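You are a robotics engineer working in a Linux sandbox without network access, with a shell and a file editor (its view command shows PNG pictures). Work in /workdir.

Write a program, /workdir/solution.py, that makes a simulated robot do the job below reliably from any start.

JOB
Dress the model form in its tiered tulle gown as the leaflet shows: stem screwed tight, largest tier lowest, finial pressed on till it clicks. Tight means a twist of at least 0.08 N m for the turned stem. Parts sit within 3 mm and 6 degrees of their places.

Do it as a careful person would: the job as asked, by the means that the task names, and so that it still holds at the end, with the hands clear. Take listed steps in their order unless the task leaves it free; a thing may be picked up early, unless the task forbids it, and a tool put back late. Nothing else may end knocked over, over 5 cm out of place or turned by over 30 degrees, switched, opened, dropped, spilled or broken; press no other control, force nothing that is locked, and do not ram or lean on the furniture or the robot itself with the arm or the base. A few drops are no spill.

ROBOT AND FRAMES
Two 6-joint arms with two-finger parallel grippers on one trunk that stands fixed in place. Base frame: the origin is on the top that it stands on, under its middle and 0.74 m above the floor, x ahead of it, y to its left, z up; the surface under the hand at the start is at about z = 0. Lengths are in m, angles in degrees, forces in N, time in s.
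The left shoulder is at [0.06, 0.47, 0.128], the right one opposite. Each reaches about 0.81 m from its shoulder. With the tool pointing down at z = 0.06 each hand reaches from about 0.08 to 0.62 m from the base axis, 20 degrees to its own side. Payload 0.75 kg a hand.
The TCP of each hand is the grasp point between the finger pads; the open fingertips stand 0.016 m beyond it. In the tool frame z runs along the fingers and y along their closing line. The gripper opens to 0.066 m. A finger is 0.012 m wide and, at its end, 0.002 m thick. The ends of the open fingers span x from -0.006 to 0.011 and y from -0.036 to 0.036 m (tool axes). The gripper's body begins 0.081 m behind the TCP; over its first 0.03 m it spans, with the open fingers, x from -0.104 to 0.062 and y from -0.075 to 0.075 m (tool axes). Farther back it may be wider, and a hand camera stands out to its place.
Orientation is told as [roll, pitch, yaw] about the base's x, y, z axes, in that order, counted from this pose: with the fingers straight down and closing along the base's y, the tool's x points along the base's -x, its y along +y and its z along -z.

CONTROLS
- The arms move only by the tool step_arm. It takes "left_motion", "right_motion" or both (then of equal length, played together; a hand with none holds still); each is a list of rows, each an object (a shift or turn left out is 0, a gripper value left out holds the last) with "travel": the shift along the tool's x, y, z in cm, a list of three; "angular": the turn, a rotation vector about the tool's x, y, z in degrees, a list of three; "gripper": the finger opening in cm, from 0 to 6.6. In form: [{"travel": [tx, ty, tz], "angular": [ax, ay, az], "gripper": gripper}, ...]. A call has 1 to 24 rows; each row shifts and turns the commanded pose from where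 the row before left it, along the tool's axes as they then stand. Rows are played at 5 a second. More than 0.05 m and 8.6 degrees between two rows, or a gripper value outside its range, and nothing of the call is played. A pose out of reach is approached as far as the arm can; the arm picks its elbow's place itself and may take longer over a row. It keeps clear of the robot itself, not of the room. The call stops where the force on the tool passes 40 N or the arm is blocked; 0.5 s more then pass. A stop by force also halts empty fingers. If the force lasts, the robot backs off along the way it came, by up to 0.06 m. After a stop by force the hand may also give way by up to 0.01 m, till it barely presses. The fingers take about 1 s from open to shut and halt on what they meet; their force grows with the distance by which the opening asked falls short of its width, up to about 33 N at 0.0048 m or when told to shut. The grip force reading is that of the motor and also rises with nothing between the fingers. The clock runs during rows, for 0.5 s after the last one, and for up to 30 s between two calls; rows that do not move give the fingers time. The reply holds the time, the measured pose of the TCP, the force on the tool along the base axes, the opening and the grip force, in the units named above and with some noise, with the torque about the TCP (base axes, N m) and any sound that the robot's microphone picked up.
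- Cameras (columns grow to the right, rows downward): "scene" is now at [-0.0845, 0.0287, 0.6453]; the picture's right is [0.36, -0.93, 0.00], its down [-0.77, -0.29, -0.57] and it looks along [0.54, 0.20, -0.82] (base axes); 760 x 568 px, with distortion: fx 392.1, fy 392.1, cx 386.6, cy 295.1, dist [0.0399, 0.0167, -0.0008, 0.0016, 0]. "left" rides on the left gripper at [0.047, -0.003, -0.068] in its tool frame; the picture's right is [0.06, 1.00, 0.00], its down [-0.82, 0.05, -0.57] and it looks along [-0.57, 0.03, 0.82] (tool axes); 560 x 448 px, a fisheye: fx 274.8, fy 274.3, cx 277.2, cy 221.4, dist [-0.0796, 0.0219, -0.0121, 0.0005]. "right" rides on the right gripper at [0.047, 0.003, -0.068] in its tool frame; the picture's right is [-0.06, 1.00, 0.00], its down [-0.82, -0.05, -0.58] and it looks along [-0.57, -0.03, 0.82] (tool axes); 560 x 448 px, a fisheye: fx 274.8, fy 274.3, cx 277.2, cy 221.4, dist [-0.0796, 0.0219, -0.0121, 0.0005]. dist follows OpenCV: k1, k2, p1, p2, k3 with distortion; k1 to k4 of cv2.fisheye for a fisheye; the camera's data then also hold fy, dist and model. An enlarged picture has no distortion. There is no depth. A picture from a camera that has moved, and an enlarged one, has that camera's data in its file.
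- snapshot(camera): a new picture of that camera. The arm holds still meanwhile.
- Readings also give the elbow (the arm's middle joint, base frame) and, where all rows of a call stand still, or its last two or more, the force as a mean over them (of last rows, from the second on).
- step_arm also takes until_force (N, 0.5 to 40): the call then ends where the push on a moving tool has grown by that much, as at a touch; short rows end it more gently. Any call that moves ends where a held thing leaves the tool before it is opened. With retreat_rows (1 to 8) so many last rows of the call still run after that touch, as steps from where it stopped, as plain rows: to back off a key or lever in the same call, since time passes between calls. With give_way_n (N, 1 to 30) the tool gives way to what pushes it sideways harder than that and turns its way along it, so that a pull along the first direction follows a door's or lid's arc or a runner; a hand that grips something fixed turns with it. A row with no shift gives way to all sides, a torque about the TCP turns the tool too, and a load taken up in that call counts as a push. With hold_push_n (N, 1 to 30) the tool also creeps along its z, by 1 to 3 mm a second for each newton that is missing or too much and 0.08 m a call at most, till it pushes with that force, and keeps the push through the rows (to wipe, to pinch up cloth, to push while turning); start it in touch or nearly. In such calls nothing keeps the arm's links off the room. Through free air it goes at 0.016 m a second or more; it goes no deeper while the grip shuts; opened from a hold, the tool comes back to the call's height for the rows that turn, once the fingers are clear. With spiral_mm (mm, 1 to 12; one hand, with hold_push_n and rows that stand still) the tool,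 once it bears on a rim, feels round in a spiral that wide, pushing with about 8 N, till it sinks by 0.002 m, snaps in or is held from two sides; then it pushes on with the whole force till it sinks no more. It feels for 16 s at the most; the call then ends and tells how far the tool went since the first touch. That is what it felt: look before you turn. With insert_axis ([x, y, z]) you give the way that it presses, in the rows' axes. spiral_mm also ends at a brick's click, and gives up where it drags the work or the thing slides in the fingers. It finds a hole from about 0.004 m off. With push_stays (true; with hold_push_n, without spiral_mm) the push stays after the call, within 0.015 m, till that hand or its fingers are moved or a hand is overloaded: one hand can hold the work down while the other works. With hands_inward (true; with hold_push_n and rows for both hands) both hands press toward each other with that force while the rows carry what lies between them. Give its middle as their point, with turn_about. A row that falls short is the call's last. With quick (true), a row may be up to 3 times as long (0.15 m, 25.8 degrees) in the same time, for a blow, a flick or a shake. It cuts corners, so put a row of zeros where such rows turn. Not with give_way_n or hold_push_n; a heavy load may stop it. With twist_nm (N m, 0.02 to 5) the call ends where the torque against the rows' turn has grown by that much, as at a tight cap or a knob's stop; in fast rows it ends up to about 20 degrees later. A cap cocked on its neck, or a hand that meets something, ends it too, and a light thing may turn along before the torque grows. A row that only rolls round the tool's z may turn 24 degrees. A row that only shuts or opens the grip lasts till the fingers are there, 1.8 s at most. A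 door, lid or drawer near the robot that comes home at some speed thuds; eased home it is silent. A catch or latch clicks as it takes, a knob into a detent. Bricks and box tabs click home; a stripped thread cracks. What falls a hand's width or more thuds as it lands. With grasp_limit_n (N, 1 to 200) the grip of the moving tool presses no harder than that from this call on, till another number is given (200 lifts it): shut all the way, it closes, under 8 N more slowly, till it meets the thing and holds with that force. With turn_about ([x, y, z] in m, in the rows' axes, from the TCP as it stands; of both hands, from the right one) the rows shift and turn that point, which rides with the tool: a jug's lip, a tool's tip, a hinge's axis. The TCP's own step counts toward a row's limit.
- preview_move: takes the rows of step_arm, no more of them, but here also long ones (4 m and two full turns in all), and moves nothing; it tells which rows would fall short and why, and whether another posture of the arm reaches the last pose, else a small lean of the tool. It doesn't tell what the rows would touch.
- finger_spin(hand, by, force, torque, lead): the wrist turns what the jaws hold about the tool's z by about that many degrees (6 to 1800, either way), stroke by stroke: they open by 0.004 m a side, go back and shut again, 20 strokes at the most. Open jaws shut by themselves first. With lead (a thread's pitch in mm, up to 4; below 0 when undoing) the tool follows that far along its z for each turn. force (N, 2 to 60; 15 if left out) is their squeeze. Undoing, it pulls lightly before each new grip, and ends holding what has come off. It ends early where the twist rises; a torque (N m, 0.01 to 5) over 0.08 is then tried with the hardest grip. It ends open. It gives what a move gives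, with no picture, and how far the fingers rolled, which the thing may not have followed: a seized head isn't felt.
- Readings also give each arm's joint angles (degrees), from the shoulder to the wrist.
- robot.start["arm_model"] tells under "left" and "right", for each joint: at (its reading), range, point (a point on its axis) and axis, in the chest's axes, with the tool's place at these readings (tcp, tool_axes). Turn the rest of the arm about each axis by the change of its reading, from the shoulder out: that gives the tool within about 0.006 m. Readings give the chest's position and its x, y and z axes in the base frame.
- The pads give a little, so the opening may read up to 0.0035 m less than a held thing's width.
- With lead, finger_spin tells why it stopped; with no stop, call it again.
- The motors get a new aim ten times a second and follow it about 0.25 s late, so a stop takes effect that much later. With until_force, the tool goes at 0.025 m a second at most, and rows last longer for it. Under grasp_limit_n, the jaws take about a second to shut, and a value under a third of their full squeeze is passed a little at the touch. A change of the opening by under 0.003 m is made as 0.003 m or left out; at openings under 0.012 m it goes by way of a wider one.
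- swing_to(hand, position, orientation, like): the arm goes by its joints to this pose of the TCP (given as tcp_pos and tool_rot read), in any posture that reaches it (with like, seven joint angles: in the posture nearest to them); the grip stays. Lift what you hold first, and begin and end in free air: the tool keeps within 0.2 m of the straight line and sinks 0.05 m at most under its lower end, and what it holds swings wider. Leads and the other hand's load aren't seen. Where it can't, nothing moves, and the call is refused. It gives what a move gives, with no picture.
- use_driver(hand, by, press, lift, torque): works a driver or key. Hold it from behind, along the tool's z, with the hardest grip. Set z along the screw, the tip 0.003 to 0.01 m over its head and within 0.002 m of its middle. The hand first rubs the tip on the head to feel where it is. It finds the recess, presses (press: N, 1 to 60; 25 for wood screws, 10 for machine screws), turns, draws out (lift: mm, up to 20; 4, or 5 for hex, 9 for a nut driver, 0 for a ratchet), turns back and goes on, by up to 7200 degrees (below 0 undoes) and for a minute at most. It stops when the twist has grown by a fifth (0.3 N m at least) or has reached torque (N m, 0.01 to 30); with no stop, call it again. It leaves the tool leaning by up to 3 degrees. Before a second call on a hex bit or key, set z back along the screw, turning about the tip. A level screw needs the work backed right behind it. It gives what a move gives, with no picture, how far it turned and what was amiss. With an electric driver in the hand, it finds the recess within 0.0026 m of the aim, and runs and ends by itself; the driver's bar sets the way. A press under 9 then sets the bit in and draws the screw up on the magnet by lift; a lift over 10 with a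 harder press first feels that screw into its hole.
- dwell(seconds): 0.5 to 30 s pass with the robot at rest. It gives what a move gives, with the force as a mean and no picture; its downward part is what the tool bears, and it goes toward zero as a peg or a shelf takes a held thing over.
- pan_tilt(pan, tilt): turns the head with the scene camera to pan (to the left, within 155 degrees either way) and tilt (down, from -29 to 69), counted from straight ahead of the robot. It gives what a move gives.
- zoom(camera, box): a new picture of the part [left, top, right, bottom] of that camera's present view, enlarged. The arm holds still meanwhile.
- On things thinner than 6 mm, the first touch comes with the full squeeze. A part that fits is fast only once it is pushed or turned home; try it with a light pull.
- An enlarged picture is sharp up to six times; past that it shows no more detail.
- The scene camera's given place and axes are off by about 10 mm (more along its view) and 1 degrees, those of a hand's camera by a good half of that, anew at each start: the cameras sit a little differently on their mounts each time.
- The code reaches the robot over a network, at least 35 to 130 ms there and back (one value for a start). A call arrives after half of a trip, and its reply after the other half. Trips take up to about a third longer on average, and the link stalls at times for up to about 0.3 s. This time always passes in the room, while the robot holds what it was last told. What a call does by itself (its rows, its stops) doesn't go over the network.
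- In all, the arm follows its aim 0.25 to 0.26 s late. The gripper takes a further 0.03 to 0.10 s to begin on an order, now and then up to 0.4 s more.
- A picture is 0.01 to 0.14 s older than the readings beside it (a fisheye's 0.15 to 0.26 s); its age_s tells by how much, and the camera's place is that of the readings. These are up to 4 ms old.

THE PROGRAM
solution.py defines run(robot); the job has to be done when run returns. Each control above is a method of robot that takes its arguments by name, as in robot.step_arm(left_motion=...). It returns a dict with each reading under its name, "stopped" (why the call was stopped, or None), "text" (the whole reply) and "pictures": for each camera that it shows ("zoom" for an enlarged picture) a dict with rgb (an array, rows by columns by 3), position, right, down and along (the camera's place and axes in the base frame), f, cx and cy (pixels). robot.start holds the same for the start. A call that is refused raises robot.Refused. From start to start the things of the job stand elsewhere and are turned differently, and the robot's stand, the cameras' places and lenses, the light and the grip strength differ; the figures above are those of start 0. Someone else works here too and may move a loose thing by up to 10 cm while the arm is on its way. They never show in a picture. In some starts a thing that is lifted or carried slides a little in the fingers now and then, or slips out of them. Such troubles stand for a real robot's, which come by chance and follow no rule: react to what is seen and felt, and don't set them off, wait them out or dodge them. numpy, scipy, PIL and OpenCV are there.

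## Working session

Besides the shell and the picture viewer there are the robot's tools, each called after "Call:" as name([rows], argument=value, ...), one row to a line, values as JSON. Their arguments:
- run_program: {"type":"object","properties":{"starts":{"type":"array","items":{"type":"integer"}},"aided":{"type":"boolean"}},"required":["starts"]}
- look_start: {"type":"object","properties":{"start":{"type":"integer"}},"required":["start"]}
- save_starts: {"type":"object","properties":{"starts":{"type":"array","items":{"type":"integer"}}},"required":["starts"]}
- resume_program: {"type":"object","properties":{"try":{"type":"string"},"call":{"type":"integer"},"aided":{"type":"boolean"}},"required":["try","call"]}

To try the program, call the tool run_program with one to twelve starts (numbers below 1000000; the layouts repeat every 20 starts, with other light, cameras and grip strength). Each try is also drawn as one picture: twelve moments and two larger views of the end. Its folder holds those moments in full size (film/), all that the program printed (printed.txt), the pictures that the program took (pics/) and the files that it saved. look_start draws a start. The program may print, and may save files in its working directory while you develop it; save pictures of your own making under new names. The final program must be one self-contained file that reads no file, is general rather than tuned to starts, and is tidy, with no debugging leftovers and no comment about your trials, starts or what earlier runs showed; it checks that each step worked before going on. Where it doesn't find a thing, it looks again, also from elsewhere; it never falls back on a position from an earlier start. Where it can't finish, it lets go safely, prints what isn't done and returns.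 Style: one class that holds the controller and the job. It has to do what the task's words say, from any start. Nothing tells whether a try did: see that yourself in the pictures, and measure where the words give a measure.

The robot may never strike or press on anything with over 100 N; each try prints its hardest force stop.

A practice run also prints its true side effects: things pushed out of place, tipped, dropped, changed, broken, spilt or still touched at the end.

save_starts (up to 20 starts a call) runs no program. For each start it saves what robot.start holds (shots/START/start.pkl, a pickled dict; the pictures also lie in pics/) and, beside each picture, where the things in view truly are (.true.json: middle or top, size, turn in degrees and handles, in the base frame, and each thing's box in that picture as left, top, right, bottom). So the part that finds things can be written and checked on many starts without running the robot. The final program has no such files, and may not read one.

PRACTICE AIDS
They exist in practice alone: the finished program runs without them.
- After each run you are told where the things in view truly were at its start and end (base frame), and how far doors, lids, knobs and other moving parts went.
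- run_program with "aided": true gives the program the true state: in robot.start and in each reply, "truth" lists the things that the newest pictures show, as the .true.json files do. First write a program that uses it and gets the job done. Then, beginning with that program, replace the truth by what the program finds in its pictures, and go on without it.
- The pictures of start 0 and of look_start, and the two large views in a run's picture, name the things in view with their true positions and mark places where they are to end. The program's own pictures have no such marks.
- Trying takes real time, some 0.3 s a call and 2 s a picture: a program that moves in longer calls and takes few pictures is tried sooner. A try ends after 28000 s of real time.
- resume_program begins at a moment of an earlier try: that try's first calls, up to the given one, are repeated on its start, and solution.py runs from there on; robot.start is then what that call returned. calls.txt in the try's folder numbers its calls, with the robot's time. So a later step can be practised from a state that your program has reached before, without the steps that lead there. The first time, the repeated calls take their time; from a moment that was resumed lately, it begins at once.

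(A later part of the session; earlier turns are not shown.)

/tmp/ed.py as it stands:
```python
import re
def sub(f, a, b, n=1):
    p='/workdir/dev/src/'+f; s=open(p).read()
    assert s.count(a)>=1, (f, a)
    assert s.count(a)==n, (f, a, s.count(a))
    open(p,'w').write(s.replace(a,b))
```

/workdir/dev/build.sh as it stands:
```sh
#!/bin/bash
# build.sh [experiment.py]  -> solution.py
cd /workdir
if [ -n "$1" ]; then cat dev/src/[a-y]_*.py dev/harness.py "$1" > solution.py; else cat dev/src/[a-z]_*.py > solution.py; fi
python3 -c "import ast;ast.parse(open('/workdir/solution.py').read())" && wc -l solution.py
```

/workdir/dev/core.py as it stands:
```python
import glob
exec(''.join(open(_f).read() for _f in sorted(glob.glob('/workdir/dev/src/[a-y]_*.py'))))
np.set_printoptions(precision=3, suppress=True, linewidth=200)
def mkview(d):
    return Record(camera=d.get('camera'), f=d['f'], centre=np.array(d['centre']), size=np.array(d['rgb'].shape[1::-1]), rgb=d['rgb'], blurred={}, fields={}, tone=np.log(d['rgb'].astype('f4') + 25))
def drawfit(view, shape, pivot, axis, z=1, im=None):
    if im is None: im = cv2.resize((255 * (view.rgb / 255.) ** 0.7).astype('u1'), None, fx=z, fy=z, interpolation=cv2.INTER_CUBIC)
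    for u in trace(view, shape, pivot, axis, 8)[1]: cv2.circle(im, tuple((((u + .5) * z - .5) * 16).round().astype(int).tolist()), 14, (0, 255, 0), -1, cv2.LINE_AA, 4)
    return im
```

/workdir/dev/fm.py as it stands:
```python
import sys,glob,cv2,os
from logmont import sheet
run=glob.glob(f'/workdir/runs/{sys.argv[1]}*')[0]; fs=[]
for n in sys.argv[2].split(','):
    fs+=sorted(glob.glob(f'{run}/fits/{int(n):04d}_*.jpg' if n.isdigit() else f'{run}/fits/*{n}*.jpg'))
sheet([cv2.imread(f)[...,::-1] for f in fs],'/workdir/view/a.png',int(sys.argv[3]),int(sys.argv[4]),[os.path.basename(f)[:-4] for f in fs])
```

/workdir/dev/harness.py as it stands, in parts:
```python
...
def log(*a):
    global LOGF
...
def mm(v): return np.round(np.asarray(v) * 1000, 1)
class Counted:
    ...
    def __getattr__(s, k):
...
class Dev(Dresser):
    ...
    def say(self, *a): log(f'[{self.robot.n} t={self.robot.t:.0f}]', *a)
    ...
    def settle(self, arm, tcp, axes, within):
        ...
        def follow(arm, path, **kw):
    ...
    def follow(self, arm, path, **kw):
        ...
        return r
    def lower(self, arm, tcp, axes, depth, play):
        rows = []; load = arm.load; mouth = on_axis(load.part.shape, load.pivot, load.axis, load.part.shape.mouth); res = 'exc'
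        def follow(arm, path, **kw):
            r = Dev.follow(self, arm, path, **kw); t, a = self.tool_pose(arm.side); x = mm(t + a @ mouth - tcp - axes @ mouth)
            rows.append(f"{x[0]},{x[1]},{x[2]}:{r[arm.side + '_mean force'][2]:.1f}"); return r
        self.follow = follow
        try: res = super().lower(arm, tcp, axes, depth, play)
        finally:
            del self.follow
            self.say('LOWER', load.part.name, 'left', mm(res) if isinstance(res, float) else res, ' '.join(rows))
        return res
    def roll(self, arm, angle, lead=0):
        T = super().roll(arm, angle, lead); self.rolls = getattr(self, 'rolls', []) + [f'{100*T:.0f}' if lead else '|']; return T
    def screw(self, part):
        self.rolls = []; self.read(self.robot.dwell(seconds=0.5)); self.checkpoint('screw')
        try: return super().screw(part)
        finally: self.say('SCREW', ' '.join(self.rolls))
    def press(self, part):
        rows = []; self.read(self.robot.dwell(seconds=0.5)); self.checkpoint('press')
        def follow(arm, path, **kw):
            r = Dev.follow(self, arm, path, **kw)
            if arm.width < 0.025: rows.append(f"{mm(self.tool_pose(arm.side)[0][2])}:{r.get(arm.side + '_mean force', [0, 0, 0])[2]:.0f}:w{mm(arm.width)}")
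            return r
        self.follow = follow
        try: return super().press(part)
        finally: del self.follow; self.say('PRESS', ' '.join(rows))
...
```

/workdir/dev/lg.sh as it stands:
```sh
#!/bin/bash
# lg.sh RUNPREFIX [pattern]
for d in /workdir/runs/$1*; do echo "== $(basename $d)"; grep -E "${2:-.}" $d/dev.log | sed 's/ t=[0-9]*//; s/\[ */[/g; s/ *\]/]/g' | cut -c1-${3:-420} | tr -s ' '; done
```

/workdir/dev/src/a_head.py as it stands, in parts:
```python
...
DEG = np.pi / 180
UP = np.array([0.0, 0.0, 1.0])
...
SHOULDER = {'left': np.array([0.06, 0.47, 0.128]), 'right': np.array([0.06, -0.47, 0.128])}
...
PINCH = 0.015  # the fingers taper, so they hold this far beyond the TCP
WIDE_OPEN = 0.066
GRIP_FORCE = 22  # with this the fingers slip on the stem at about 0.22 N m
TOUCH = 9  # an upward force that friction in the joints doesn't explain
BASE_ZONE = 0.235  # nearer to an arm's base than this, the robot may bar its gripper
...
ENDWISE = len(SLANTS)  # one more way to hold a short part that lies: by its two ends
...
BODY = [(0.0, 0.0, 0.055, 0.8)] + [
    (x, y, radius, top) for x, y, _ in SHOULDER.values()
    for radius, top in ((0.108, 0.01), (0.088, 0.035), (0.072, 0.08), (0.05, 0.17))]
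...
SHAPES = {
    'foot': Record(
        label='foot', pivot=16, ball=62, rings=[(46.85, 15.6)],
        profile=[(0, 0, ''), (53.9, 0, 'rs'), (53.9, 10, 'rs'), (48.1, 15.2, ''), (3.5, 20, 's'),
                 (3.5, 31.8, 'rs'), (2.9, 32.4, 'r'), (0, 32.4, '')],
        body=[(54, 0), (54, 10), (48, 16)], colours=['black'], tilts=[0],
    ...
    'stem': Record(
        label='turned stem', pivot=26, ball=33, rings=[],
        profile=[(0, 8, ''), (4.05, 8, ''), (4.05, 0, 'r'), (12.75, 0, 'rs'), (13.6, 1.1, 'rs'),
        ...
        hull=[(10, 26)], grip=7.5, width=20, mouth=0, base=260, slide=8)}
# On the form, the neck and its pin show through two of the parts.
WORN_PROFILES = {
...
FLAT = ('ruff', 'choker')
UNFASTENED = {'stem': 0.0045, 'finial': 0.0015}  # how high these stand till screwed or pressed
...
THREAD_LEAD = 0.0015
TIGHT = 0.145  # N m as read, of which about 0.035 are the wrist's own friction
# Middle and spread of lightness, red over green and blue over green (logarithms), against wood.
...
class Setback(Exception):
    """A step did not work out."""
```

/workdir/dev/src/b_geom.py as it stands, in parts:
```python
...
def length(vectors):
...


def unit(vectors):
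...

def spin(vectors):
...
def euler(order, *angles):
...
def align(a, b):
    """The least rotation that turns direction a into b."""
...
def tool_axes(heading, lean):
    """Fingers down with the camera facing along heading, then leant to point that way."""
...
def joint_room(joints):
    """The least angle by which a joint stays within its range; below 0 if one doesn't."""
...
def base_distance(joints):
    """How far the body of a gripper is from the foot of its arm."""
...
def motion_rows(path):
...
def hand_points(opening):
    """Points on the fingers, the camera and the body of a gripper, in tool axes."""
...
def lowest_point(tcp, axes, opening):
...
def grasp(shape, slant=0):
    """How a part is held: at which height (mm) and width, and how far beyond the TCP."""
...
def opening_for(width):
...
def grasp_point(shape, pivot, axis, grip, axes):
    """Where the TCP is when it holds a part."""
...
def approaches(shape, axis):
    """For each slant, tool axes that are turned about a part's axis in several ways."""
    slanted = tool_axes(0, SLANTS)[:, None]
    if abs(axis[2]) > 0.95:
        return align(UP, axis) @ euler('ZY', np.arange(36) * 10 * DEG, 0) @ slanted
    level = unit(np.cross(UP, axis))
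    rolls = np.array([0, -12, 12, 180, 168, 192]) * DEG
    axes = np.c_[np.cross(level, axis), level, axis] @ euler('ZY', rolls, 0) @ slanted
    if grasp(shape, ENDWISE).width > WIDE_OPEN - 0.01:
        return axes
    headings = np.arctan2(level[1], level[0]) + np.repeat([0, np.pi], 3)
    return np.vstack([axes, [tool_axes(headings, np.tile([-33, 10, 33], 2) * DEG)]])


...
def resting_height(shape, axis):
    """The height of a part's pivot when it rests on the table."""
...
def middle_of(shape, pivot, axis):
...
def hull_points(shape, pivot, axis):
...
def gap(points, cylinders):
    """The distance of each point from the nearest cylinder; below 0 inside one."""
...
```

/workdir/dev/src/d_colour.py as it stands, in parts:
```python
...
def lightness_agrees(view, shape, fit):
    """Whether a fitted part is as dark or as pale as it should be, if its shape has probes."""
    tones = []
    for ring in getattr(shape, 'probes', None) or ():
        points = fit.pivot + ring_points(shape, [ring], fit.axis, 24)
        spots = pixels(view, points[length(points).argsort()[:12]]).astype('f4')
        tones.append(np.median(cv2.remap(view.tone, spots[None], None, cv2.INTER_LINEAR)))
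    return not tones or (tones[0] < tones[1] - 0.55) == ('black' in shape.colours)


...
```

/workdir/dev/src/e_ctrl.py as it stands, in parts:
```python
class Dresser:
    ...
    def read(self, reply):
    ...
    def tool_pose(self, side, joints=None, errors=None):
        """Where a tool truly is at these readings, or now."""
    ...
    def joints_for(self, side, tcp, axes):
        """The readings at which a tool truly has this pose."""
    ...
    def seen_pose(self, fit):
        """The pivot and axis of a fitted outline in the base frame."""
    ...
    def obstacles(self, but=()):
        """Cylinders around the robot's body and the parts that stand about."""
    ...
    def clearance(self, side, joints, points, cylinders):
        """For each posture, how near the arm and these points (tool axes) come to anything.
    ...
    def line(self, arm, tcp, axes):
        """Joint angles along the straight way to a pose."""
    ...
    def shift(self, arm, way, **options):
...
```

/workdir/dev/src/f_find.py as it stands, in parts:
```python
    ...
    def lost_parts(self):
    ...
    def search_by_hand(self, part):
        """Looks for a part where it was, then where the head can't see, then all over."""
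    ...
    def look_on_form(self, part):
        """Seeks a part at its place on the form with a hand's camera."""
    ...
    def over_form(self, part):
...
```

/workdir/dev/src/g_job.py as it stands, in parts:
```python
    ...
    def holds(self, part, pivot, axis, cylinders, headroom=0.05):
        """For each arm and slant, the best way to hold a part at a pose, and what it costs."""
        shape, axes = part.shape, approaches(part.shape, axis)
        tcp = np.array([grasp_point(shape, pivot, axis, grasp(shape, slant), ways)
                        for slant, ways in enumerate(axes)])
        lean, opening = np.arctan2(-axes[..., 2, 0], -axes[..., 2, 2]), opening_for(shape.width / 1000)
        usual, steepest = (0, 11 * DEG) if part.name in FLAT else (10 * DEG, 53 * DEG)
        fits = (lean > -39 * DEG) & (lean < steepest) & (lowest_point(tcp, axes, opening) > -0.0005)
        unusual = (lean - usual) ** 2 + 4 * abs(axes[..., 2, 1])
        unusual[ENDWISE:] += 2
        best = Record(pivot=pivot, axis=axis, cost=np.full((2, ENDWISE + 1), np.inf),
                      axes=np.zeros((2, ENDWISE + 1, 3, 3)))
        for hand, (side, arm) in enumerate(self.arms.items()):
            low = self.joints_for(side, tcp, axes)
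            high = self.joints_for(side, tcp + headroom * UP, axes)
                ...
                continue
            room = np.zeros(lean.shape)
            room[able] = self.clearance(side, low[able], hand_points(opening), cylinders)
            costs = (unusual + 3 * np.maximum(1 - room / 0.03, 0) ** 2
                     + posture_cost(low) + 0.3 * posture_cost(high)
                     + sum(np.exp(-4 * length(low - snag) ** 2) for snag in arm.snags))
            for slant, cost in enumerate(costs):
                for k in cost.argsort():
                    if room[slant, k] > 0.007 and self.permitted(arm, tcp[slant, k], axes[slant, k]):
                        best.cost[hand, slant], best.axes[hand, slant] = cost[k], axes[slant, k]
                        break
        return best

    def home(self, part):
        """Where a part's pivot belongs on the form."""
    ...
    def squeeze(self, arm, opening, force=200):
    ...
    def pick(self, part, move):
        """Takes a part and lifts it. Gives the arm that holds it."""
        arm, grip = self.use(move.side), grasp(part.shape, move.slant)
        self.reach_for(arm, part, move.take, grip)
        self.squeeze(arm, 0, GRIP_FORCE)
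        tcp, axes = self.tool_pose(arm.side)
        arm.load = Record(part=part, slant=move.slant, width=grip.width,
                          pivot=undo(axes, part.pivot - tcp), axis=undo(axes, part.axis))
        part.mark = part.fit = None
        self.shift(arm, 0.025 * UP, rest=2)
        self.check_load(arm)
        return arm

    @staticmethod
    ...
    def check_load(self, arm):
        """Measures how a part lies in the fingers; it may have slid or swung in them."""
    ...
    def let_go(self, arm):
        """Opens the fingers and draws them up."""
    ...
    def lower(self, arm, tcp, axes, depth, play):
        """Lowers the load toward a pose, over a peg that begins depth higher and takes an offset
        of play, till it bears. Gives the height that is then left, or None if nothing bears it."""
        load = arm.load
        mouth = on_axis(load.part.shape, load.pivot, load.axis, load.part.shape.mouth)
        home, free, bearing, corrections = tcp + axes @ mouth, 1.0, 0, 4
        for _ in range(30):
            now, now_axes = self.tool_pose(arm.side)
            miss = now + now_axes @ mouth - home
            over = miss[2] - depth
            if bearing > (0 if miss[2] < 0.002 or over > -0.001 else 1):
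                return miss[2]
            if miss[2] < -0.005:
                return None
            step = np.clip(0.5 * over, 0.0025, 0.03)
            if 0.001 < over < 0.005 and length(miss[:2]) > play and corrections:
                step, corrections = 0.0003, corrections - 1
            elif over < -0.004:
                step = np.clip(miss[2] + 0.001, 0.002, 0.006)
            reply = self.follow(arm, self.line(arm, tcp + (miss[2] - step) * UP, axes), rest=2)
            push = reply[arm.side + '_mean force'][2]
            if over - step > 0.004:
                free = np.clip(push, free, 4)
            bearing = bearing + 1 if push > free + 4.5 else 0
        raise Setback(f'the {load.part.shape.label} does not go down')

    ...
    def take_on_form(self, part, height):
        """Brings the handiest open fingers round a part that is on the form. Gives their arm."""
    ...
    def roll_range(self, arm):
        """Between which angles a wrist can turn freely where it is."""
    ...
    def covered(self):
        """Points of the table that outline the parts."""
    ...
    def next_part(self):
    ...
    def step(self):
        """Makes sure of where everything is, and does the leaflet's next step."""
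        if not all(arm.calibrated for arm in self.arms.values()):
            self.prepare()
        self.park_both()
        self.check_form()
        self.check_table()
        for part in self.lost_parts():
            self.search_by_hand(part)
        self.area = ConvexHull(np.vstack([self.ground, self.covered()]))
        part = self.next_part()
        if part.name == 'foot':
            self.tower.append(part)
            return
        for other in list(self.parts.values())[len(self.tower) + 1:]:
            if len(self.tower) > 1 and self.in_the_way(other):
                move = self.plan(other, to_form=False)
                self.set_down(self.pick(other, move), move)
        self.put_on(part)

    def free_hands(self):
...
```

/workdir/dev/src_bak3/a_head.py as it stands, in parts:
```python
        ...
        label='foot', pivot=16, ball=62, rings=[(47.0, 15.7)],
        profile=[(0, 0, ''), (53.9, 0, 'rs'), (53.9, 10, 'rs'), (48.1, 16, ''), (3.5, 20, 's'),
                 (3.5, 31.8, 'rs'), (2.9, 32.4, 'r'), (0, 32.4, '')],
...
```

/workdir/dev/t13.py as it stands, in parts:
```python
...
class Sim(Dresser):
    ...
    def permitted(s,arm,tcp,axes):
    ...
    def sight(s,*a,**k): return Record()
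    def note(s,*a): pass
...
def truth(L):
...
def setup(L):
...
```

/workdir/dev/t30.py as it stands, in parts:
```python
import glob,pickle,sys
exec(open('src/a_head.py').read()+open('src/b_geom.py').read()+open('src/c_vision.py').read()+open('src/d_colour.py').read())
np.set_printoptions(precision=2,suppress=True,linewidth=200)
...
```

```bash
cd /workdir/dev; python3 - <<'E'
import sys; sys.path.insert(0,'/tmp')
from ed import sub
sub('a_head.py',"rings=[(46.85, 15.6)]","rings=[]")
sub('a_head.py',"(48.1, 15.2, ''), (3.5, 20, 's')","(48.1, 16, ''), (3.5, 20, 's')")
s=open('src/a_head.py').read()
a=s.index('# On the form, the neck'); b=s.index("FLAT = ")
s=s[:a]+'''# How parts look in their places. From near by, the foot's gold line shows, and the neck and its
# pin show through ruff and choker. probes: a ring on the part and one on the pale neck, whose
# lightness tells that the part is there.
IN_PLACE = {
    'foot': dict(
        profile=[(0, 0, ''), (53.9, 0, 'rs'), (53.9, 10, 'rs'), (48.1, 15.2, ''), (0, 20, '')],
        rings=[(46.85, 15.6)]),
    'ruff': dict(
        profile=[(0, 0, ''), (27, 0, ''), (12.1, 3.2, 'rs'), (12.1, 11, 'r'), (7.88, 11, 'r'),
                 (7.5, 11, 's'), (7.5, 18.1, 'rs'), (6.25, 19.2, 'r'), (2.9, 19.2, 'rs'),
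                 (2.9, 26.1, 'rs'), (2, 27.1, 'r'), (0, 27.1, '')],
        probes=[(12, 6.5), (5, 19.2)]),
    'choker': dict(
        profile=[(0, -11, ''), (27, -11, ''), (12.15, -7.5, 'rs'), (12.15, 0.5, 'r'),
                 (11.6, 0.6, ''), (11.6, 5, ''), (9.62, 8.1, 'r'), (7.8, 8.1, 'r'), (6.25, 8.7, ''),
                 (2.88, 8.7, 'rs'), (2.88, 15.6, 'rs'), (2, 16.66, 'r'), (0, 16.66, '')],
        probes=[(11.3, 2), (5, 8.7)])}
WORN = {name: Record(**{**vars(shape), **IN_PLACE.get(name, {})}) for name, shape in SHAPES.items()}
'''+s[b:]
open('src/a_head.py','w').write(s)
sub('d_colour.py',"getattr(shape, 'probes', None) or ()","getattr(shape, 'probes', ())")
E
cat t13.py; cat t20.py; grep -h picked ../runs/034*/dev.log | sed 's/.*F \[ *//; s/\].*//' | awk '{print $3}' | sort -n | awk '{printf "%s ", $1}'; python3 fm.py 034_start66 23,9 2 700
```

```text
# offline planner check
import sys,json,pickle,time
from core import *
import vis
class Fake:
    class Refused(Exception): pass
    def __init__(s,start): s.start=start
HH=np.array([[-0.003,0.053,-0.104,0.029],[-0.104,0.017,-0.132,0.011],[0,0.023,-0.031,0.023],[0.065,-0.015,-0.087,-0.012]]); BB=np.array([[0.034,0.025,0.055,0.078],[-0.025,0.04,0.057,0.078],[0.003,0.002,0.167,0.037]])
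HH=np.vstack([HH,HH*[1,-1,1,1]]); BB=np.vstack([BB,BB*[1,-1,1,1]])
class Sim(Dresser):
    def follow(s,arm,path,**kw):
        arm.joints=arm.aim=np.array(path[-1]); s.worst=min(s.worst,joint_room(np.array(path)).min())
        if 'grip' in kw: arm.width=kw['grip']
        return {}
    previews=0
    def permitted(s,arm,tcp,axes):
        tcp = tcp + 0.004 * unit((SHOULDER[arm.side] - tcp) * [1, 1, 0])
        way = s.joints_for(arm.side, tcp + np.linspace(0.06, -0.002, 4)[:, None] * UP, axes)
        if base_distance(way).min() > BASE_ZONE: return True
        s.previews+=1; t,A,_,_=arm_chain(way); P=(t+[0,0,.128])[:,None]+np.einsum('nij,pj->npi',A,HH[:,:3])
        return (length(P[:,:,None]-BB[:,:3])-HH[:,3][:,None]-BB[:,3]).min()>0
    def settle(s,arm,tcp,axes,*a,**k): s.follow(arm,s.line(arm,tcp,axes))
    def squeeze(s,arm,o,f=200): arm.width=o
    def sight(s,*a,**k): return Record()
    def note(s,*a): pass
    def check_load(s,arm): arm.width=arm.load.width
def truth(L):
    T={}
    for c in ('left','right','scene'):
        d=json.load(open(f'/workdir/shots/{L}/pics/000_{c}.true.json')); d=d if isinstance(d,list) else d['things']
        for t in d:
            if t['name'] in vis.NAMES: T[vis.NAMES[t['name']]]=t
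    return T
def setup(L):
    D=Sim(Fake(pickle.load(open(f'/workdir/shots/{L}/start.pkl','rb')))); T=truth(L); D.worst=9
    if len(T)<12:
        import tiles
        T={**tiles.load([r for r in tiles.RUNS if r.endswith(str(20+L))][0])[1],**T}
    for n,p in D.parts.items():
        b,a=vis.true_pose(T[n]); c=np.array(T[n]['centre'])
        if a[2]>.99: a=UP
        p.pivot,p.axis,p.lost=c+a*(p.shape.pivot/1000-vis.HEIGHT[n]/2000),a,False
    D.ground=D.covered(); D.area=ConvexHull(D.ground)
    for a in D.arms.values(): a.calibrated=True; a.joints=a.aim=PARKED[a.side]
    D.tower=[D.parts['foot']]
    return D
def lean(ax): return np.degrees(np.arctan2(-ax[2,0],-ax[2,2])).round()
def simulate(L):
    D=setup(L); out=[]; t0=time.process_time()
    try:
        while len(D.tower)<12:
            D.park_both(); part=D.next_part()
            for o in list(D.parts.values())[len(D.tower)+1:]:
                if len(D.tower)>1 and D.in_the_way(o):
                    m=D.plan(o,to_form=False); out.append(f'CLEAR:{o.name}'); D.set_down(D.pick(o,m),m)
            txt=part.name[:3]
            out.append(txt)
            for i in range(5):
                m=D.plan(part); arm=D.pick(part,m); out[-1]+=f'.{m.side[0].upper()}{"E"*int(m.slant==ENDWISE)}{lean(m.take):.0f}'+(f'>{lean(m.put):.0f}' if lean(m.put)!=lean(m.take) else '')
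                if m.final: break
                D.set_down(arm,m)
            tcp,axes=D.carrying(arm.load,D.home(part),UP,m.put)
            D.travel(arm,D.joints_for(arm.side,tcp+(part.shape.slide+part.shape.mouth+30)/1000*UP,axes)); D.settle(arm,tcp,axes); D.let_go(arm)
            if part.name=='stem':
                arm=D.take_on_form(part,26); r=np.degrees(D.roll_range(arm)); out[-1]+=f'({arm.side[0]}{r[1]-r[0]:.0f})'; D.let_go(arm)
            if part.name=='finial': arm=D.take_on_form(part,17); D.let_go(arm)
            D.tower.append(part)
        D.park_both()
    except Setback as e: out.append(f'!!! {e}')
    print(L,f'{time.process_time()-t0:.0f}s room{np.degrees(D.worst):.0f} pv{D.previews}',' '.join(out),flush=True)
if __name__=='__main__':
    for L in eval(sys.argv[1]): simulate(L)
from t13 import *
import sys
D=setup(int(sys.argv[1])); p=D.parts[sys.argv[2]]; shape=p.shape; axis=p.axis; arm=D.arms['left']
level = unit(np.cross(UP, axis)); R=np.add.outer([0, 180], [-33,-26, -19, -10, 0, 10, 19, 26,33]).ravel()
frames = np.c_[np.cross(level, axis), level, axis] @ euler('ZY', R*DEG, 0)
axes = frames @ tool_axes(0, SLANTS)[:, None]
tcp = on_axis(shape, p.pivot, axis, shape.grip) - PINCH * axes[..., 2]
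L = np.degrees(np.arctan2(-axes[..., 2, 0], -axes[..., 2, 2])); rows=[]
for i in range(len(SLANTS)):
  for k in range(len(R)):
    if not -39<L[i,k]<53: continue
    a=axes[i,k]; t=tcp[i,k]+0.004*unit((SHOULDER['left']-tcp[i,k])*[1,1,0])
    way=D.joints_for('left',t+np.linspace(0.06,-0.002,4)[:,None]*UP,a)
    tt,A,_,_=arm_chain(way); P=(tt+[0,0,.128])[:,None]+np.einsum('nij,pj->npi',A,HH[:,:3]); m=(length(P[:,:,None]-BB[:,:3])-HH[:,3][:,None]-BB[:,3]).min()
    q=D.joints_for('left',tcp[i,k],a)
    rows.append((1000*m,R[k],L[i,k],np.degrees(joint_room(q)),1000*D.clearance('left',q[None],hand_points(D.opening(p)),D.obstacles([p]))[0],1000*lowest_point(tcp[i,k],a,D.opening(p)),*np.degrees(q)))
np.set_printoptions(precision=0)
print(np.array(sorted([r for r in rows if r[3]>2 and r[4]>0],reverse=True)[:25]))
-13.4 -3.22 -3.21 -3.13 -3.12 -3.06 -3.01 -2.95 -2.92 -2.89 -2.87 -2.87 -2.83 -2.82 -2.8 -2.79 -2.78 -2.75 -2.74 -2.7 -2.68 -2.68 -2.66 -2.66 -2.66 -2.66 -2.65 -2.64 -2.63 -2.63 -2.63 -2.63 -2.62 -2.61 -2.61 -2.59 -2.59 -2.59 -2.57 -2.56 -2.56 -2.55 -2.55 -2.54 -2.52 -2.52 -2.5 -2.49 -2.49 -2.48 -2.48 -2.47 -2.45 -2.45 -2.44 -2.44 -2.43 -2.42 -2.42 -2.42 -2.41 -2.41 -2.4 -2.39 -2.38 -2.38 -2.37 -2.37 -2.36 -2.36 -2.36 -2.35 -2.35 -2.34 -2.33 -2.32 -2.31 -2.31 -2.31 -2.31 -2.3 -2.3 -2.3 -2.3 -2.28 -2.27 -2.26 -2.25 -2.25 -2.25 -2.25 -2.24 -2.22 -2.22 -2.21 -2.21 -2.19 -2.16 -2.14 -2.13 -2.11 -2.1 -2.1 -2.08 -2.07 -2.03 -1.99 -1.95 -1.92 -1.92 -1.87 -1.72 -1.58 -1.37 
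```

View /workdir/view/a.png

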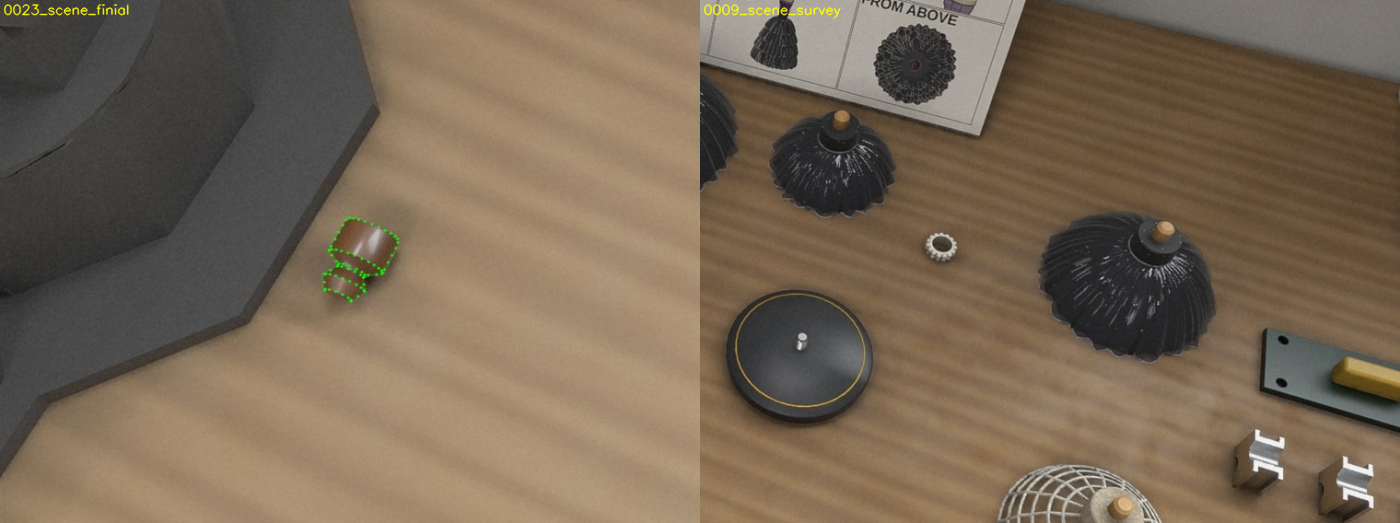

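```bash
cd /workdir/dev; cat > e41.py <<'E'
@guard
def run(robot):
    D=Dev(robot,'/workdir/runs/034_start66/states/760.pkl'); arm=D.arms['left']; p=D.parts['finial']; shape=p.shape
    D.say(mm(p.pivot),p.axis,np.degrees(arm.joints))
    level=unit(np.cross(UP,p.axis)); h0=np.arctan2(level[1],level[0]); rows=[]
    for kind,hs in (('end',[-20,0,20,160,180,200]),('side',[90,270,70,110,250,290])):
      for h in hs:
        for lean in range(-50,56,10):
          for side in ((0,) if kind=='end' else (-30,-20,-10,0,10,20,30)):
            a=tool_axes(h0+h*DEG,lean*DEG); a=spin(side*DEG*np.array([np.cos(h0+h*DEG),np.sin(h0+h*DEG),0]))@a
            g=grasp(shape,ENDWISE if kind=='end' else 0); t=grasp_point(shape,p.pivot,p.axis,g,a); op=opening_for(g.width)
            q=D.joints_for('left',t,a); qh=D.joints_for('left',t+0.05*UP,a); room=D.clearance('left',q[None],hand_points(op),D.obstacles([p]))[0]
            if joint_room(q)>0 and room>0.003 and (kind=='end' or h in(90,270)):
                res=''
                for m in (0,0.004,0.008):
                    way=D.joints_for('left',t+m*unit((SHOULDER['left']-t)*[1,1,0])+np.linspace(0.06,-0.002,4)[:,None]*UP,a)
                    txt=D.robot.preview_move(left_motion=motion_rows(np.vstack([np.linspace(arm.aim,way[0],4),way[1:]])))['text']
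                    res+='-' if 'body' in txt else '+'
                    if res[-1]=='-': break
                log(kind,h,lean,side,res,'room %.0f jr %.0f %.0f low %.1f bd %.0f'%(1000*room,np.degrees(joint_room(q)),np.degrees(joint_room(qh)),1000*lowest_point(t,a,op),1000*base_distance(q)),np.degrees(q).round())
E
./build.sh dev/e41.py
```

```text
1804 solution.py
```

Call:
resume_program(try="034_start66", call=760)

```text
start 66: the program ran to its end; ended at 696 s after 27 calls; force stops 0; side effects: none; picture: runs/037_start66/film.png
truly, at the start (base frame, m): model form foot middle [0.271, 0.069, 0.017], turned -67.0 degrees; hoop cage middle [0.202, -0.149, 0.038], turned 5.0 degrees; largest tulle tier middle [0.43, 0.44, 0.056], turned 90.0 degrees; large tulle tier middle [0.44, 0.255, 0.046], turned 90.0 degrees; medium tulle tier middle [0.422, -0.152, 0.04], turned 94.0 degrees; small tulle tier middle [0.459, 0.095, 0.033], turned 85.0 degrees; satin sash middle [0.267, 0.19, 0.014], turned -121.0 degrees; model bodice middle [0.225, 0.279, 0.04], turned 168.0 degrees; neck ruff middle [0.287, 0.475, 0.006], turned -22.0 degrees; pearl choker middle [0.405, -0.009, 0.004], turned 13.0 degrees; turned stem middle [0.1, 0.15, 0.014], turned -97.0 degrees; neck finial middle [0.047, 0.341, 0.01], turned -177.0 degrees; double bearing middle [0.295, -0.25, 0.015], turned -90.0 degrees; half bearing middle [0.22, -0.25, 0.008], turned -90.0 degrees; chalk cartridge middle [0.395, 0.635, 0.022], turned 90.0 degrees; double bearing middle [0.295, -0.306, 0.015], turned -90.0 degrees
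truly, at the end (base frame, m): model form foot middle [0.271, 0.068, 0.017], turned -67.0 degrees; largest tulle tier middle [0.272, 0.069, 0.062], turned 30.0 degrees; large tulle tier middle [0.272, 0.068, 0.094], turned 48.0 degrees; medium tulle tier middle [0.272, 0.069, 0.123], turned 106.0 degrees; small tulle tier middle [0.271, 0.068, 0.152], turned 116.0 degrees; satin sash middle [0.272, 0.068, 0.186], turned 131.0 degrees; model bodice middle [0.272, 0.069, 0.228], turned 159.0 degrees; neck ruff middle [0.271, 0.068, 0.246], turned -133.0 degrees; pearl choker middle [0.271, 0.068, 0.255], turned 63.0 degrees; neck finial middle [0.047, 0.341, 0.01], turned -177.0 degrees; rubber buffer middle [0.295, -0.418, 0.007], turned -90.0 degrees; feed block middle [0.445, -0.5, 0.027], turned -90.0 degrees; half bearing middle [0.22, -0.418, 0.008], turned -90.0 degrees; rubber buffer middle [0.295, -0.362, 0.007], turned -90.0 degrees; half bearing middle [0.22, -0.362, 0.008], turned -90.0 degrees; double bearing middle [0.295, -0.306, 0.015], turned -90.0 degrees
```

```bash
cd /workdir/dev; ./lg.sh 037
```

```text
== 037_start66
[760] [47.4 341.9 9.9] [-0.998 -0.052 -0.035] [-62.072 13.494 55.985 -1.428 99.407 -0.697]
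end -20 -20 0 +- room 5 jr 25 29 low 4.5 bd 180 [-100. -11. 149. 1. 61. 7.]
end -20 -10 0 - room 7 jr 19 25 low 5.1 bd 169 [-98. -20. 155. -0. 55. 9.]
end -20 0 0 - room 7 jr 13 20 low 5.9 bd 156 [-96. -30. 161. -2. 49. 13.]
end 0 -20 0 +++ room 7 jr 25 29 low 4.5 bd 181 [-92. -11. 149. -4. 61. -3.]
end 0 -10 0 ++- room 8 jr 19 25 low 5.1 bd 169 [-94. -20. 155. -4. 55. -5.]
end 0 0 0 - room 8 jr 13 20 low 5.9 bd 156 [-96. -30. 161. -2. 49. -7.]
end 20 -40 0 ++- room 4 jr 34 37 low 3.7 bd 196 [-81. 6. 140. -11. 73. -7.]
side 90 -30 20 - room 3 jr 25 29 low -0.5 bd 178 [-61. -3. 149. -22. 67. -55.]
side 90 -20 20 - room 4 jr 25 29 low 0.1 bd 180 [-70. -8. 149. -17. 64. -66.]
side 90 -20 30 +- room 7 jr 30 34 low -3.2 bd 190 [-72. 0. 144. -15. 70. -71.]
side 90 -10 20 - room 5 jr 25 30 low 0.9 bd 181 [-80. -11. 149. -11. 62. -79.]
side 90 -10 30 - room 8 jr 30 34 low -2.5 bd 192 [-81. -2. 144. -10. 69. -81.]
side 90 0 20 - room 6 jr 25 30 low 1.7 bd 182 [-91. -11. 149. -4. 62. -92.]
side 90 10 20 - room 4 jr 26 30 low -0.1 bd 183 [-101. -10. 148. 3. 63. -105.]
side 270 0 -20 - room 6 jr 25 30 low 1.7 bd 182 [-91. -11. 149. -4. 62. 88.]
side 270 10 -30 - room 7 jr 30 29 low -3.4 bd 192 [-81. -2. 144. -10. 69. 99.]
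side 270 10 -20 - room 4 jr 25 30 low -0.1 bd 181 [-80. -11. 149. -11. 62. 101.]
side 270 20 -30 - room 6 jr 30 28 low -4.9 bd 190 [-72. 0. 144. -15. 70. 109.]
side 270 30 -30 - room 4 jr 30 26 low -6.4 bd 187 [-64. 4. 144. -20. 72. 117.]
```

```bash
cd /workdir/dev; python3 - <<'E'
import sys; sys.path.insert(0,'/tmp')
from ed import sub
sub('b_geom.py',"rolls = np.array([0, -12, 12, 180, 168, 192]) * DEG","rolls = np.add.outer([0, 180], [0, -8, 8, -15, 15, -22, 22]).ravel() * DEG")
sub('b_geom.py',"""    headings = np.arctan2(level[1], level[0]) + np.repeat([0, np.pi], 3)
    return np.vstack([axes, [tool_axes(headings, np.tile([-33, 10, 33], 2) * DEG)]])
""","""    headings = np.arctan2(level[1], level[0]) + np.repeat([0, np.pi], 7)
    leans = np.tile([-35, -27, -20, -10, 10, 22, 35], 2) * DEG
    return np.vstack([axes, [tool_axes(headings, leans)]])
""")
sub('g_job.py',"""                    if room[slant, k] > 0.007 and self.permitted(arm, tcp[slant, k], axes[slant, k]):
                        best.cost[hand, slant], best.axes[hand, slant] = cost[k], axes[slant, k]
""","""                    way = slant, k
                    if room[way] > 0.005 and self.permitted(arm, tcp[way], axes[way]):
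                        best.cost[hand, slant], best.axes[hand, slant] = cost[k], axes[way]
""")
sub('g_job.py',"""        lean, opening = np.arctan2(-axes[..., 2, 0], -axes[..., 2, 2]), opening_for(shape.width / 1000)
""","""        lean = np.arctan2(-axes[..., 2, 0], -axes[..., 2, 2])
        opening = opening_for(shape.width / 1000)
""")
E
cat > t32.py <<'E'
from t13 import *
D=setup(6)
for n,p in D.parts.items():
    if n!='foot': p.lost=True
for name,tilt in (('finial',90),('stem',90),('sash',90),('sash',0),('choker',0),('ruff',0),('bodice',0),('bodice',82),('finial',0),('stem',0)):
  p=D.parts[name]; out=[]
  for d in (0.125,0.13,0.135,0.14,0.15,0.16,0.18):
    s=''
    for yaw in (range(0,360,30) if tilt else [0]):
        axis=euler('ZY',(yaw-90)*DEG,tilt*DEG)[:,2]; mid=np.array([0.06,0.47-d,0]); pv=mid-middle_of(p.shape,np.zeros(3),axis)*[1,1,0]+UP*resting_height(p.shape,axis)
        if gap(hull_points(p.shape,pv,axis),BODY).min()<0.003: s+='x'; continue
        c=D.holds(p,pv,axis,D.obstacles([p])).cost.min(); s+='.' if c==np.inf else str(min(int(c),9))
    out.append(s)
  print(name,tilt,' '.join(out))
for L in range(20):
    T=truth(L); r=sorted((round(np.hypot(t['centre'][0]-.06,t['centre'][1]-.47),3),n,t['tilt']) for n,t in T.items()); print(L,r[:2],end='; ')
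E
python3 t32.py
```

```text
finial 90 xxx.xx1xx.xx .2.4..1124.. 22344201244. 122231001234 001210000121 000100000100 010000000000
stem 90 xxx.xxxxx.xx xxx3xxxxx.xx 0123xxxxx332 00123xxx2331 000121001211 100110000101 100000110001
sash 90 31xxxxxxxxx. 1133xxxxx.34 112333112433 111232111332 101221101221 110111110111 110000110000
sash 0 x 1 0 0 0 0 0
choker 0 . 2 0 0 0 0 0
ruff 0 x x x 0 0 0 0
bodice 0 x x x 0 0 0 0
bodice 82 xxxxx.44xxxx xxx...414.xx xxx2.4213.xx xxx2.3212.xx xxx1210001xx 0x000000010x 000000000000
finial 0 . 2 0 0 0 0 0
stem 0 0 0 0 0 0 0 0
0 [(np.float64(0.163), 'ruff', 0), (np.float64(0.254), 'finial', 90)]; 1 [(np.float64(0.217), 'finial', 90), (np.float64(0.241), 'stem', 90)]; 2 [(np.float64(0.135), 'ruff', 0), (np.float64(0.197), 'bodice', 0)]; 3 [(np.float64(0.192), 'bodice', 0), (np.float64(0.209), 'sash', 0)]; 4 [(np.float64(0.19), 'ruff', 0), (np.float64(0.202), 'stem', 90)]; 5 [(np.float64(0.232), 'stem', 90), (np.float64(0.246), 'foot', 0)]; 6 [(np.float64(0.13), 'finial', 90), (np.float64(0.227), 'ruff', 0)]; 7 [(np.float64(0.139), 'ruff', 0), (np.float64(0.207), 'finial', 90)]; 8 [(np.float64(0.146), 'ruff', 0), (np.float64(0.159), 'bodice', 0)]; 9 [(np.float64(0.205), 'ruff', 0), (np.float64(0.266), 'finial', 90)]; 10 [(np.float64(0.192), 'finial', 90), (np.float64(0.249), 'bodice', 0)]; 11 [(np.float64(0.143), 'ruff', 0), (np.float64(0.218), 'choker', 0)]; 12 [(np.float64(0.143), 'sash', 0), (np.float64(0.207), 'bodice', 112)]; 13 [(np.float64(0.145), 'ruff', 0), (np.float64(0.165), 'bodice', 0)]; 14 [(np.float64(0.154), 'ruff', 0), (np.float64(0.245), 'bodice', 0)]; 15 [(np.float64(0.189), 'ruff', 0), (np.float64(0.195), 'bodice', 0)]; 16 [(np.float64(0.144), 'stem', 90), (np.float64(0.188), 'ruff', 0)]; 17 [(np.float64(0.142), 'finial', 90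), (np.float64(0.264), 'stem', 90)]; 18 [(np.float64(0.206), 'sash', 0), (np.float64(0.258), 'stem', 90)]; 19 [(np.float64(0.143), 'bodice', 0), (np.float64(0.207), 'ruff', 0)]; 
```

```bash
cd /workdir/dev; python3 - <<'E'
import sys; sys.path.insert(0,'/tmp')
from ed import sub
s=open('src/g_job.py').read()
a=s.index('    def screw(self, part):'); b=s.index('    def press(self, part):')
s=s[:a]+'''    def stroke(self, arm, end):
        """Turns the gripped stem on, bearing on it lightly. Gives whether it has got tight."""
        sag, strains, tight = arm.sag, 0, False
        self.shift(arm, -0.003 * UP)
        for angle in np.linspace(arm.aim[5], end, int((end - arm.aim[5]) / (18 * DEG)) + 2)[1:]:
            twists = [self.roll(arm, angle, THREAD_LEAD)]
            while len(twists) < 5 and np.mean(twists) > 0.7 * TIGHT:
                twists.append(self.robot.dwell(seconds=0.5)[arm.side + '_ft_torque'][2])
            strains += len(twists) == 5
            tight = np.mean(twists) > TIGHT
            if tight or strains == 2:  # in fingers that slip, the stem would roll out
                break
        arm.sag = sag
        self.shift(arm, 0.0003 * UP)
        return tight

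    def screw(self, part):
        """Turns the stem down, stroke by stroke, till it is tight."""
        arm = self.take_on_form(part, part.shape.grip)
        first, last = self.roll_range(arm)
        for _ in range(int(2000 * DEG / max(last - first, 60 * DEG))):
            self.roll(arm, first)
            fit = self.sight(arm.side, part.shape, part.pivot, UP, 0.006)
            centre = self.seen_pose(fit)[0] if fit else part.pivot
            _, axes = self.tool_pose(arm.side)
            self.settle(arm, np.r_[centre[:2], self.home(part)[2] + 0.002 + PINCH],
                        align(axes[:, 2], -UP) @ axes, 0.0008)
            self.squeeze(arm, 0)
            if abs(arm.width - part.shape.width / 1000) > 0.005:
                raise Setback('the stem is not in the fingers')
            if self.stroke(arm, last):
                self.let_go(arm)
                return arm
            self.squeeze(arm, opening_for(arm.width))
        raise Setback('the stem does not get tight')

'''+s[b:]
open('src/g_job.py','w').write(s)
sub('a_head.py',"GRIP_FORCE = 22  # with this the fingers slip on the stem at about 0.22 N m","GRIP_FORCE = 22")
sub('a_head.py',"TIGHT = 0.145  # N m as read, of which about 0.035 are the wrist's own friction","TIGHT = 0.13  # N m as read, of which about 0.025 are the wrist's own friction")
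sub('a_head.py',"TOUCH = 9  # an upward force that friction in the joints doesn't explain","TOUCH = 9  # a force that friction in the joints doesn't explain")
# pick: a part that is fast
sub('g_job.py',"""        self.shift(arm, 0.025 * UP, rest=2)
        self.check_load(arm)
        return arm
""","""        if self.shift(arm, 0.025 * UP, rest=2)[arm.side + '_mean force'][2] < -TOUCH:
            self.settle(arm, tcp, axes, 0.001)
            self.let_go(arm)
            raise Setback(f'the {part.shape.label} does not come free')
        self.check_load(arm)
        return arm
""")
# centring
sub('g_job.py','''    def lower(self, arm, tcp, axes, depth, play):
        """Lowers the load toward a pose, over a peg that begins depth higher and takes an offset
        of play, till it bears. Gives the height that is then left, or None if nothing bears it."""
        load = arm.load
''','''    def centring(self, part):
        """To which side a part should use its play, so that the form rises straight."""
        if part.name in FLAT or part.name in UNFASTENED:
            return np.zeros(3)
        way = 1.5 * (self.parts['stem'].pivot - self.home(part)) * [1, 1, 0]
        return unit(way) * min(length(way), 0.0015)

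    def lower(self, arm, tcp, axes, depth, play):
        """Lowers the load toward a pose, over a peg that begins depth higher and takes an offset
        of play, till it bears. Gives the height that is then left, or None if nothing bears it."""
        load = arm.load
''')
sub('g_job.py','''            step = np.clip(0.5 * over, 0.0025, 0.03)
''','''            step, aside = np.clip(0.5 * over, 0.0025, 0.03), 0
''')
sub('g_job.py','''                step = np.clip(miss[2] + 0.001, 0.002, 0.006)
            reply = self.follow(arm, self.line(arm, tcp + (miss[2] - step) * UP, axes), rest=2)
            push = reply[arm.side + '_mean force'][2]
''','''                step, aside = np.clip(miss[2] + 0.001, 0.002, 0.006), self.centring(load.part)
            path = self.line(arm, tcp + aside + (miss[2] - step) * UP, axes)
            push = self.follow(arm, path, rest=2)[arm.side + '_mean force'][2]
''')
# form check
sub('f_find.py','''        part = self.next_part()
        if self.over_form(part):
            fit = self.look_on_form(part)
            if fit:
                self.note(part, fit)
                return
            part.lost = True
        while self.tower:
''','''        part = self.next_part()
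        if self.tower and (part.lost or self.over_form(part)):
            fit = self.look_on_form(part)
            part.lost = not fit
            if fit:
                self.note(part, fit)
                if part.name != 'stem':  # any other part hides the one under it
                    return
        while self.tower:
''')
sub('g_job.py','''        for part in self.lost_parts():
            self.search_by_hand(part)
        self.area = ConvexHull(np.vstack([self.ground, self.covered()]))
        part = self.next_part()
        if part.name == 'foot':
            self.tower.append(part)
            return
''','''        part = self.next_part()
        if part.name == 'foot':
            self.search_by_hand(part)
            self.tower.append(part)
            return
        for other in self.lost_parts():
            self.search_by_hand(other)
        self.area = ConvexHull(np.vstack([self.ground, self.covered()]))
''')
s=open('harness.py').read()
s=s.replace("""    def screw(self, part):""","""    def stroke(self, arm, end):
        R = self.robot; dw = R.__getattr__('dwell')
        def dwell(**k):
            d = dw(**k); self.rolls.append(f"({100 * d[arm.side + '_ft_torque'][2]:.0f})"); return d
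        R.dwell = dwell
        try: return super().stroke(arm, end)
        finally: del R.dwell; self.rolls.append(f"<F{R.last[arm.side + '_force'][2]:.0f} ff{R.last[arm.side + '_finger_force']:.0f}>")
    def screw(self, part):""")
open('harness.py','w').write(s)
E
./build.sh dev/full.py; python3 t13.py '[6,12,16,17,8]'
```

```text
1818 solution.pyTraceback (most recent call last):
  File "/workdir/dev/t13.py", line 72, in <module>
    for L in eval(sys.argv[1]): simulate(L)
                                ~~~~~~~~^^^
  File "/workdir/dev/t13.py", line 59, in simulate
    m=D.plan(part); arm=D.pick(part,m); out[-1]+=f'.{m.side[0].upper()}{"E"*int(m.slant==ENDWISE)}{lean(m.take):.0f}'+(f'>{lean(m.put):.0f}' if lean(m.put)!=lean(m.take) else '')
                        ~~~~~~^^^^^^^^
  File "<string>", line 1339, in pick
KeyError: 'left_mean force'
```

```bash
cd /workdir/dev; sed -i "s/        return {}$/        return {arm.side+'_mean force':[0,0,0]}/" t13.py; python3 t13.py '[6,12,16,17,8]'
```

```text
6 9s room-2 pv378 ste.L10.R-38>52.L0(l280) cag.R20 lar.L10 lar.L10 med.R30 sma.L-0 sas.L-10 bod.L10 ruf.L10 cho.L10 fin.L-20.L-38>52
12 6s room-2 pv135 ste.L52>-38.L0(r280) cag.L10 lar.L10 lar.L10 med.R20 sma.L10 sas.L-20 bod.L-2>28.L-30>52 ruf.L-30 cho.L-30 fin.L-38>52
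16 11s room-2 pv366 ste.LE-10>10.L20.R-38>52.L0(l280) CLEAR:small cag.L20 lar.L10 lar.L10 med.R30 sma.L10 sas.L-0 bod.L10 ruf.L10 cho.L-20 fin.L-0.L-38>52
17 6s room-3 pv229 ste.L52>-38.L0(l280) CLEAR:choker cag.L20 lar.L10 lar.L10 med.R20 sma.L-0 sas.L-30 bod.L10 ruf.L10 cho.L-10 fin.L-10.L-38>52
8 8s room-2 pv591 ste.L-10.L-38>52.L-0(l280) cag.L-10 lar.L10 lar.L10 med.L20 sma.L10 sas.L-0 bod.L-0 ruf.L-10 cho.L-30 fin.L-0.L-38>52
```

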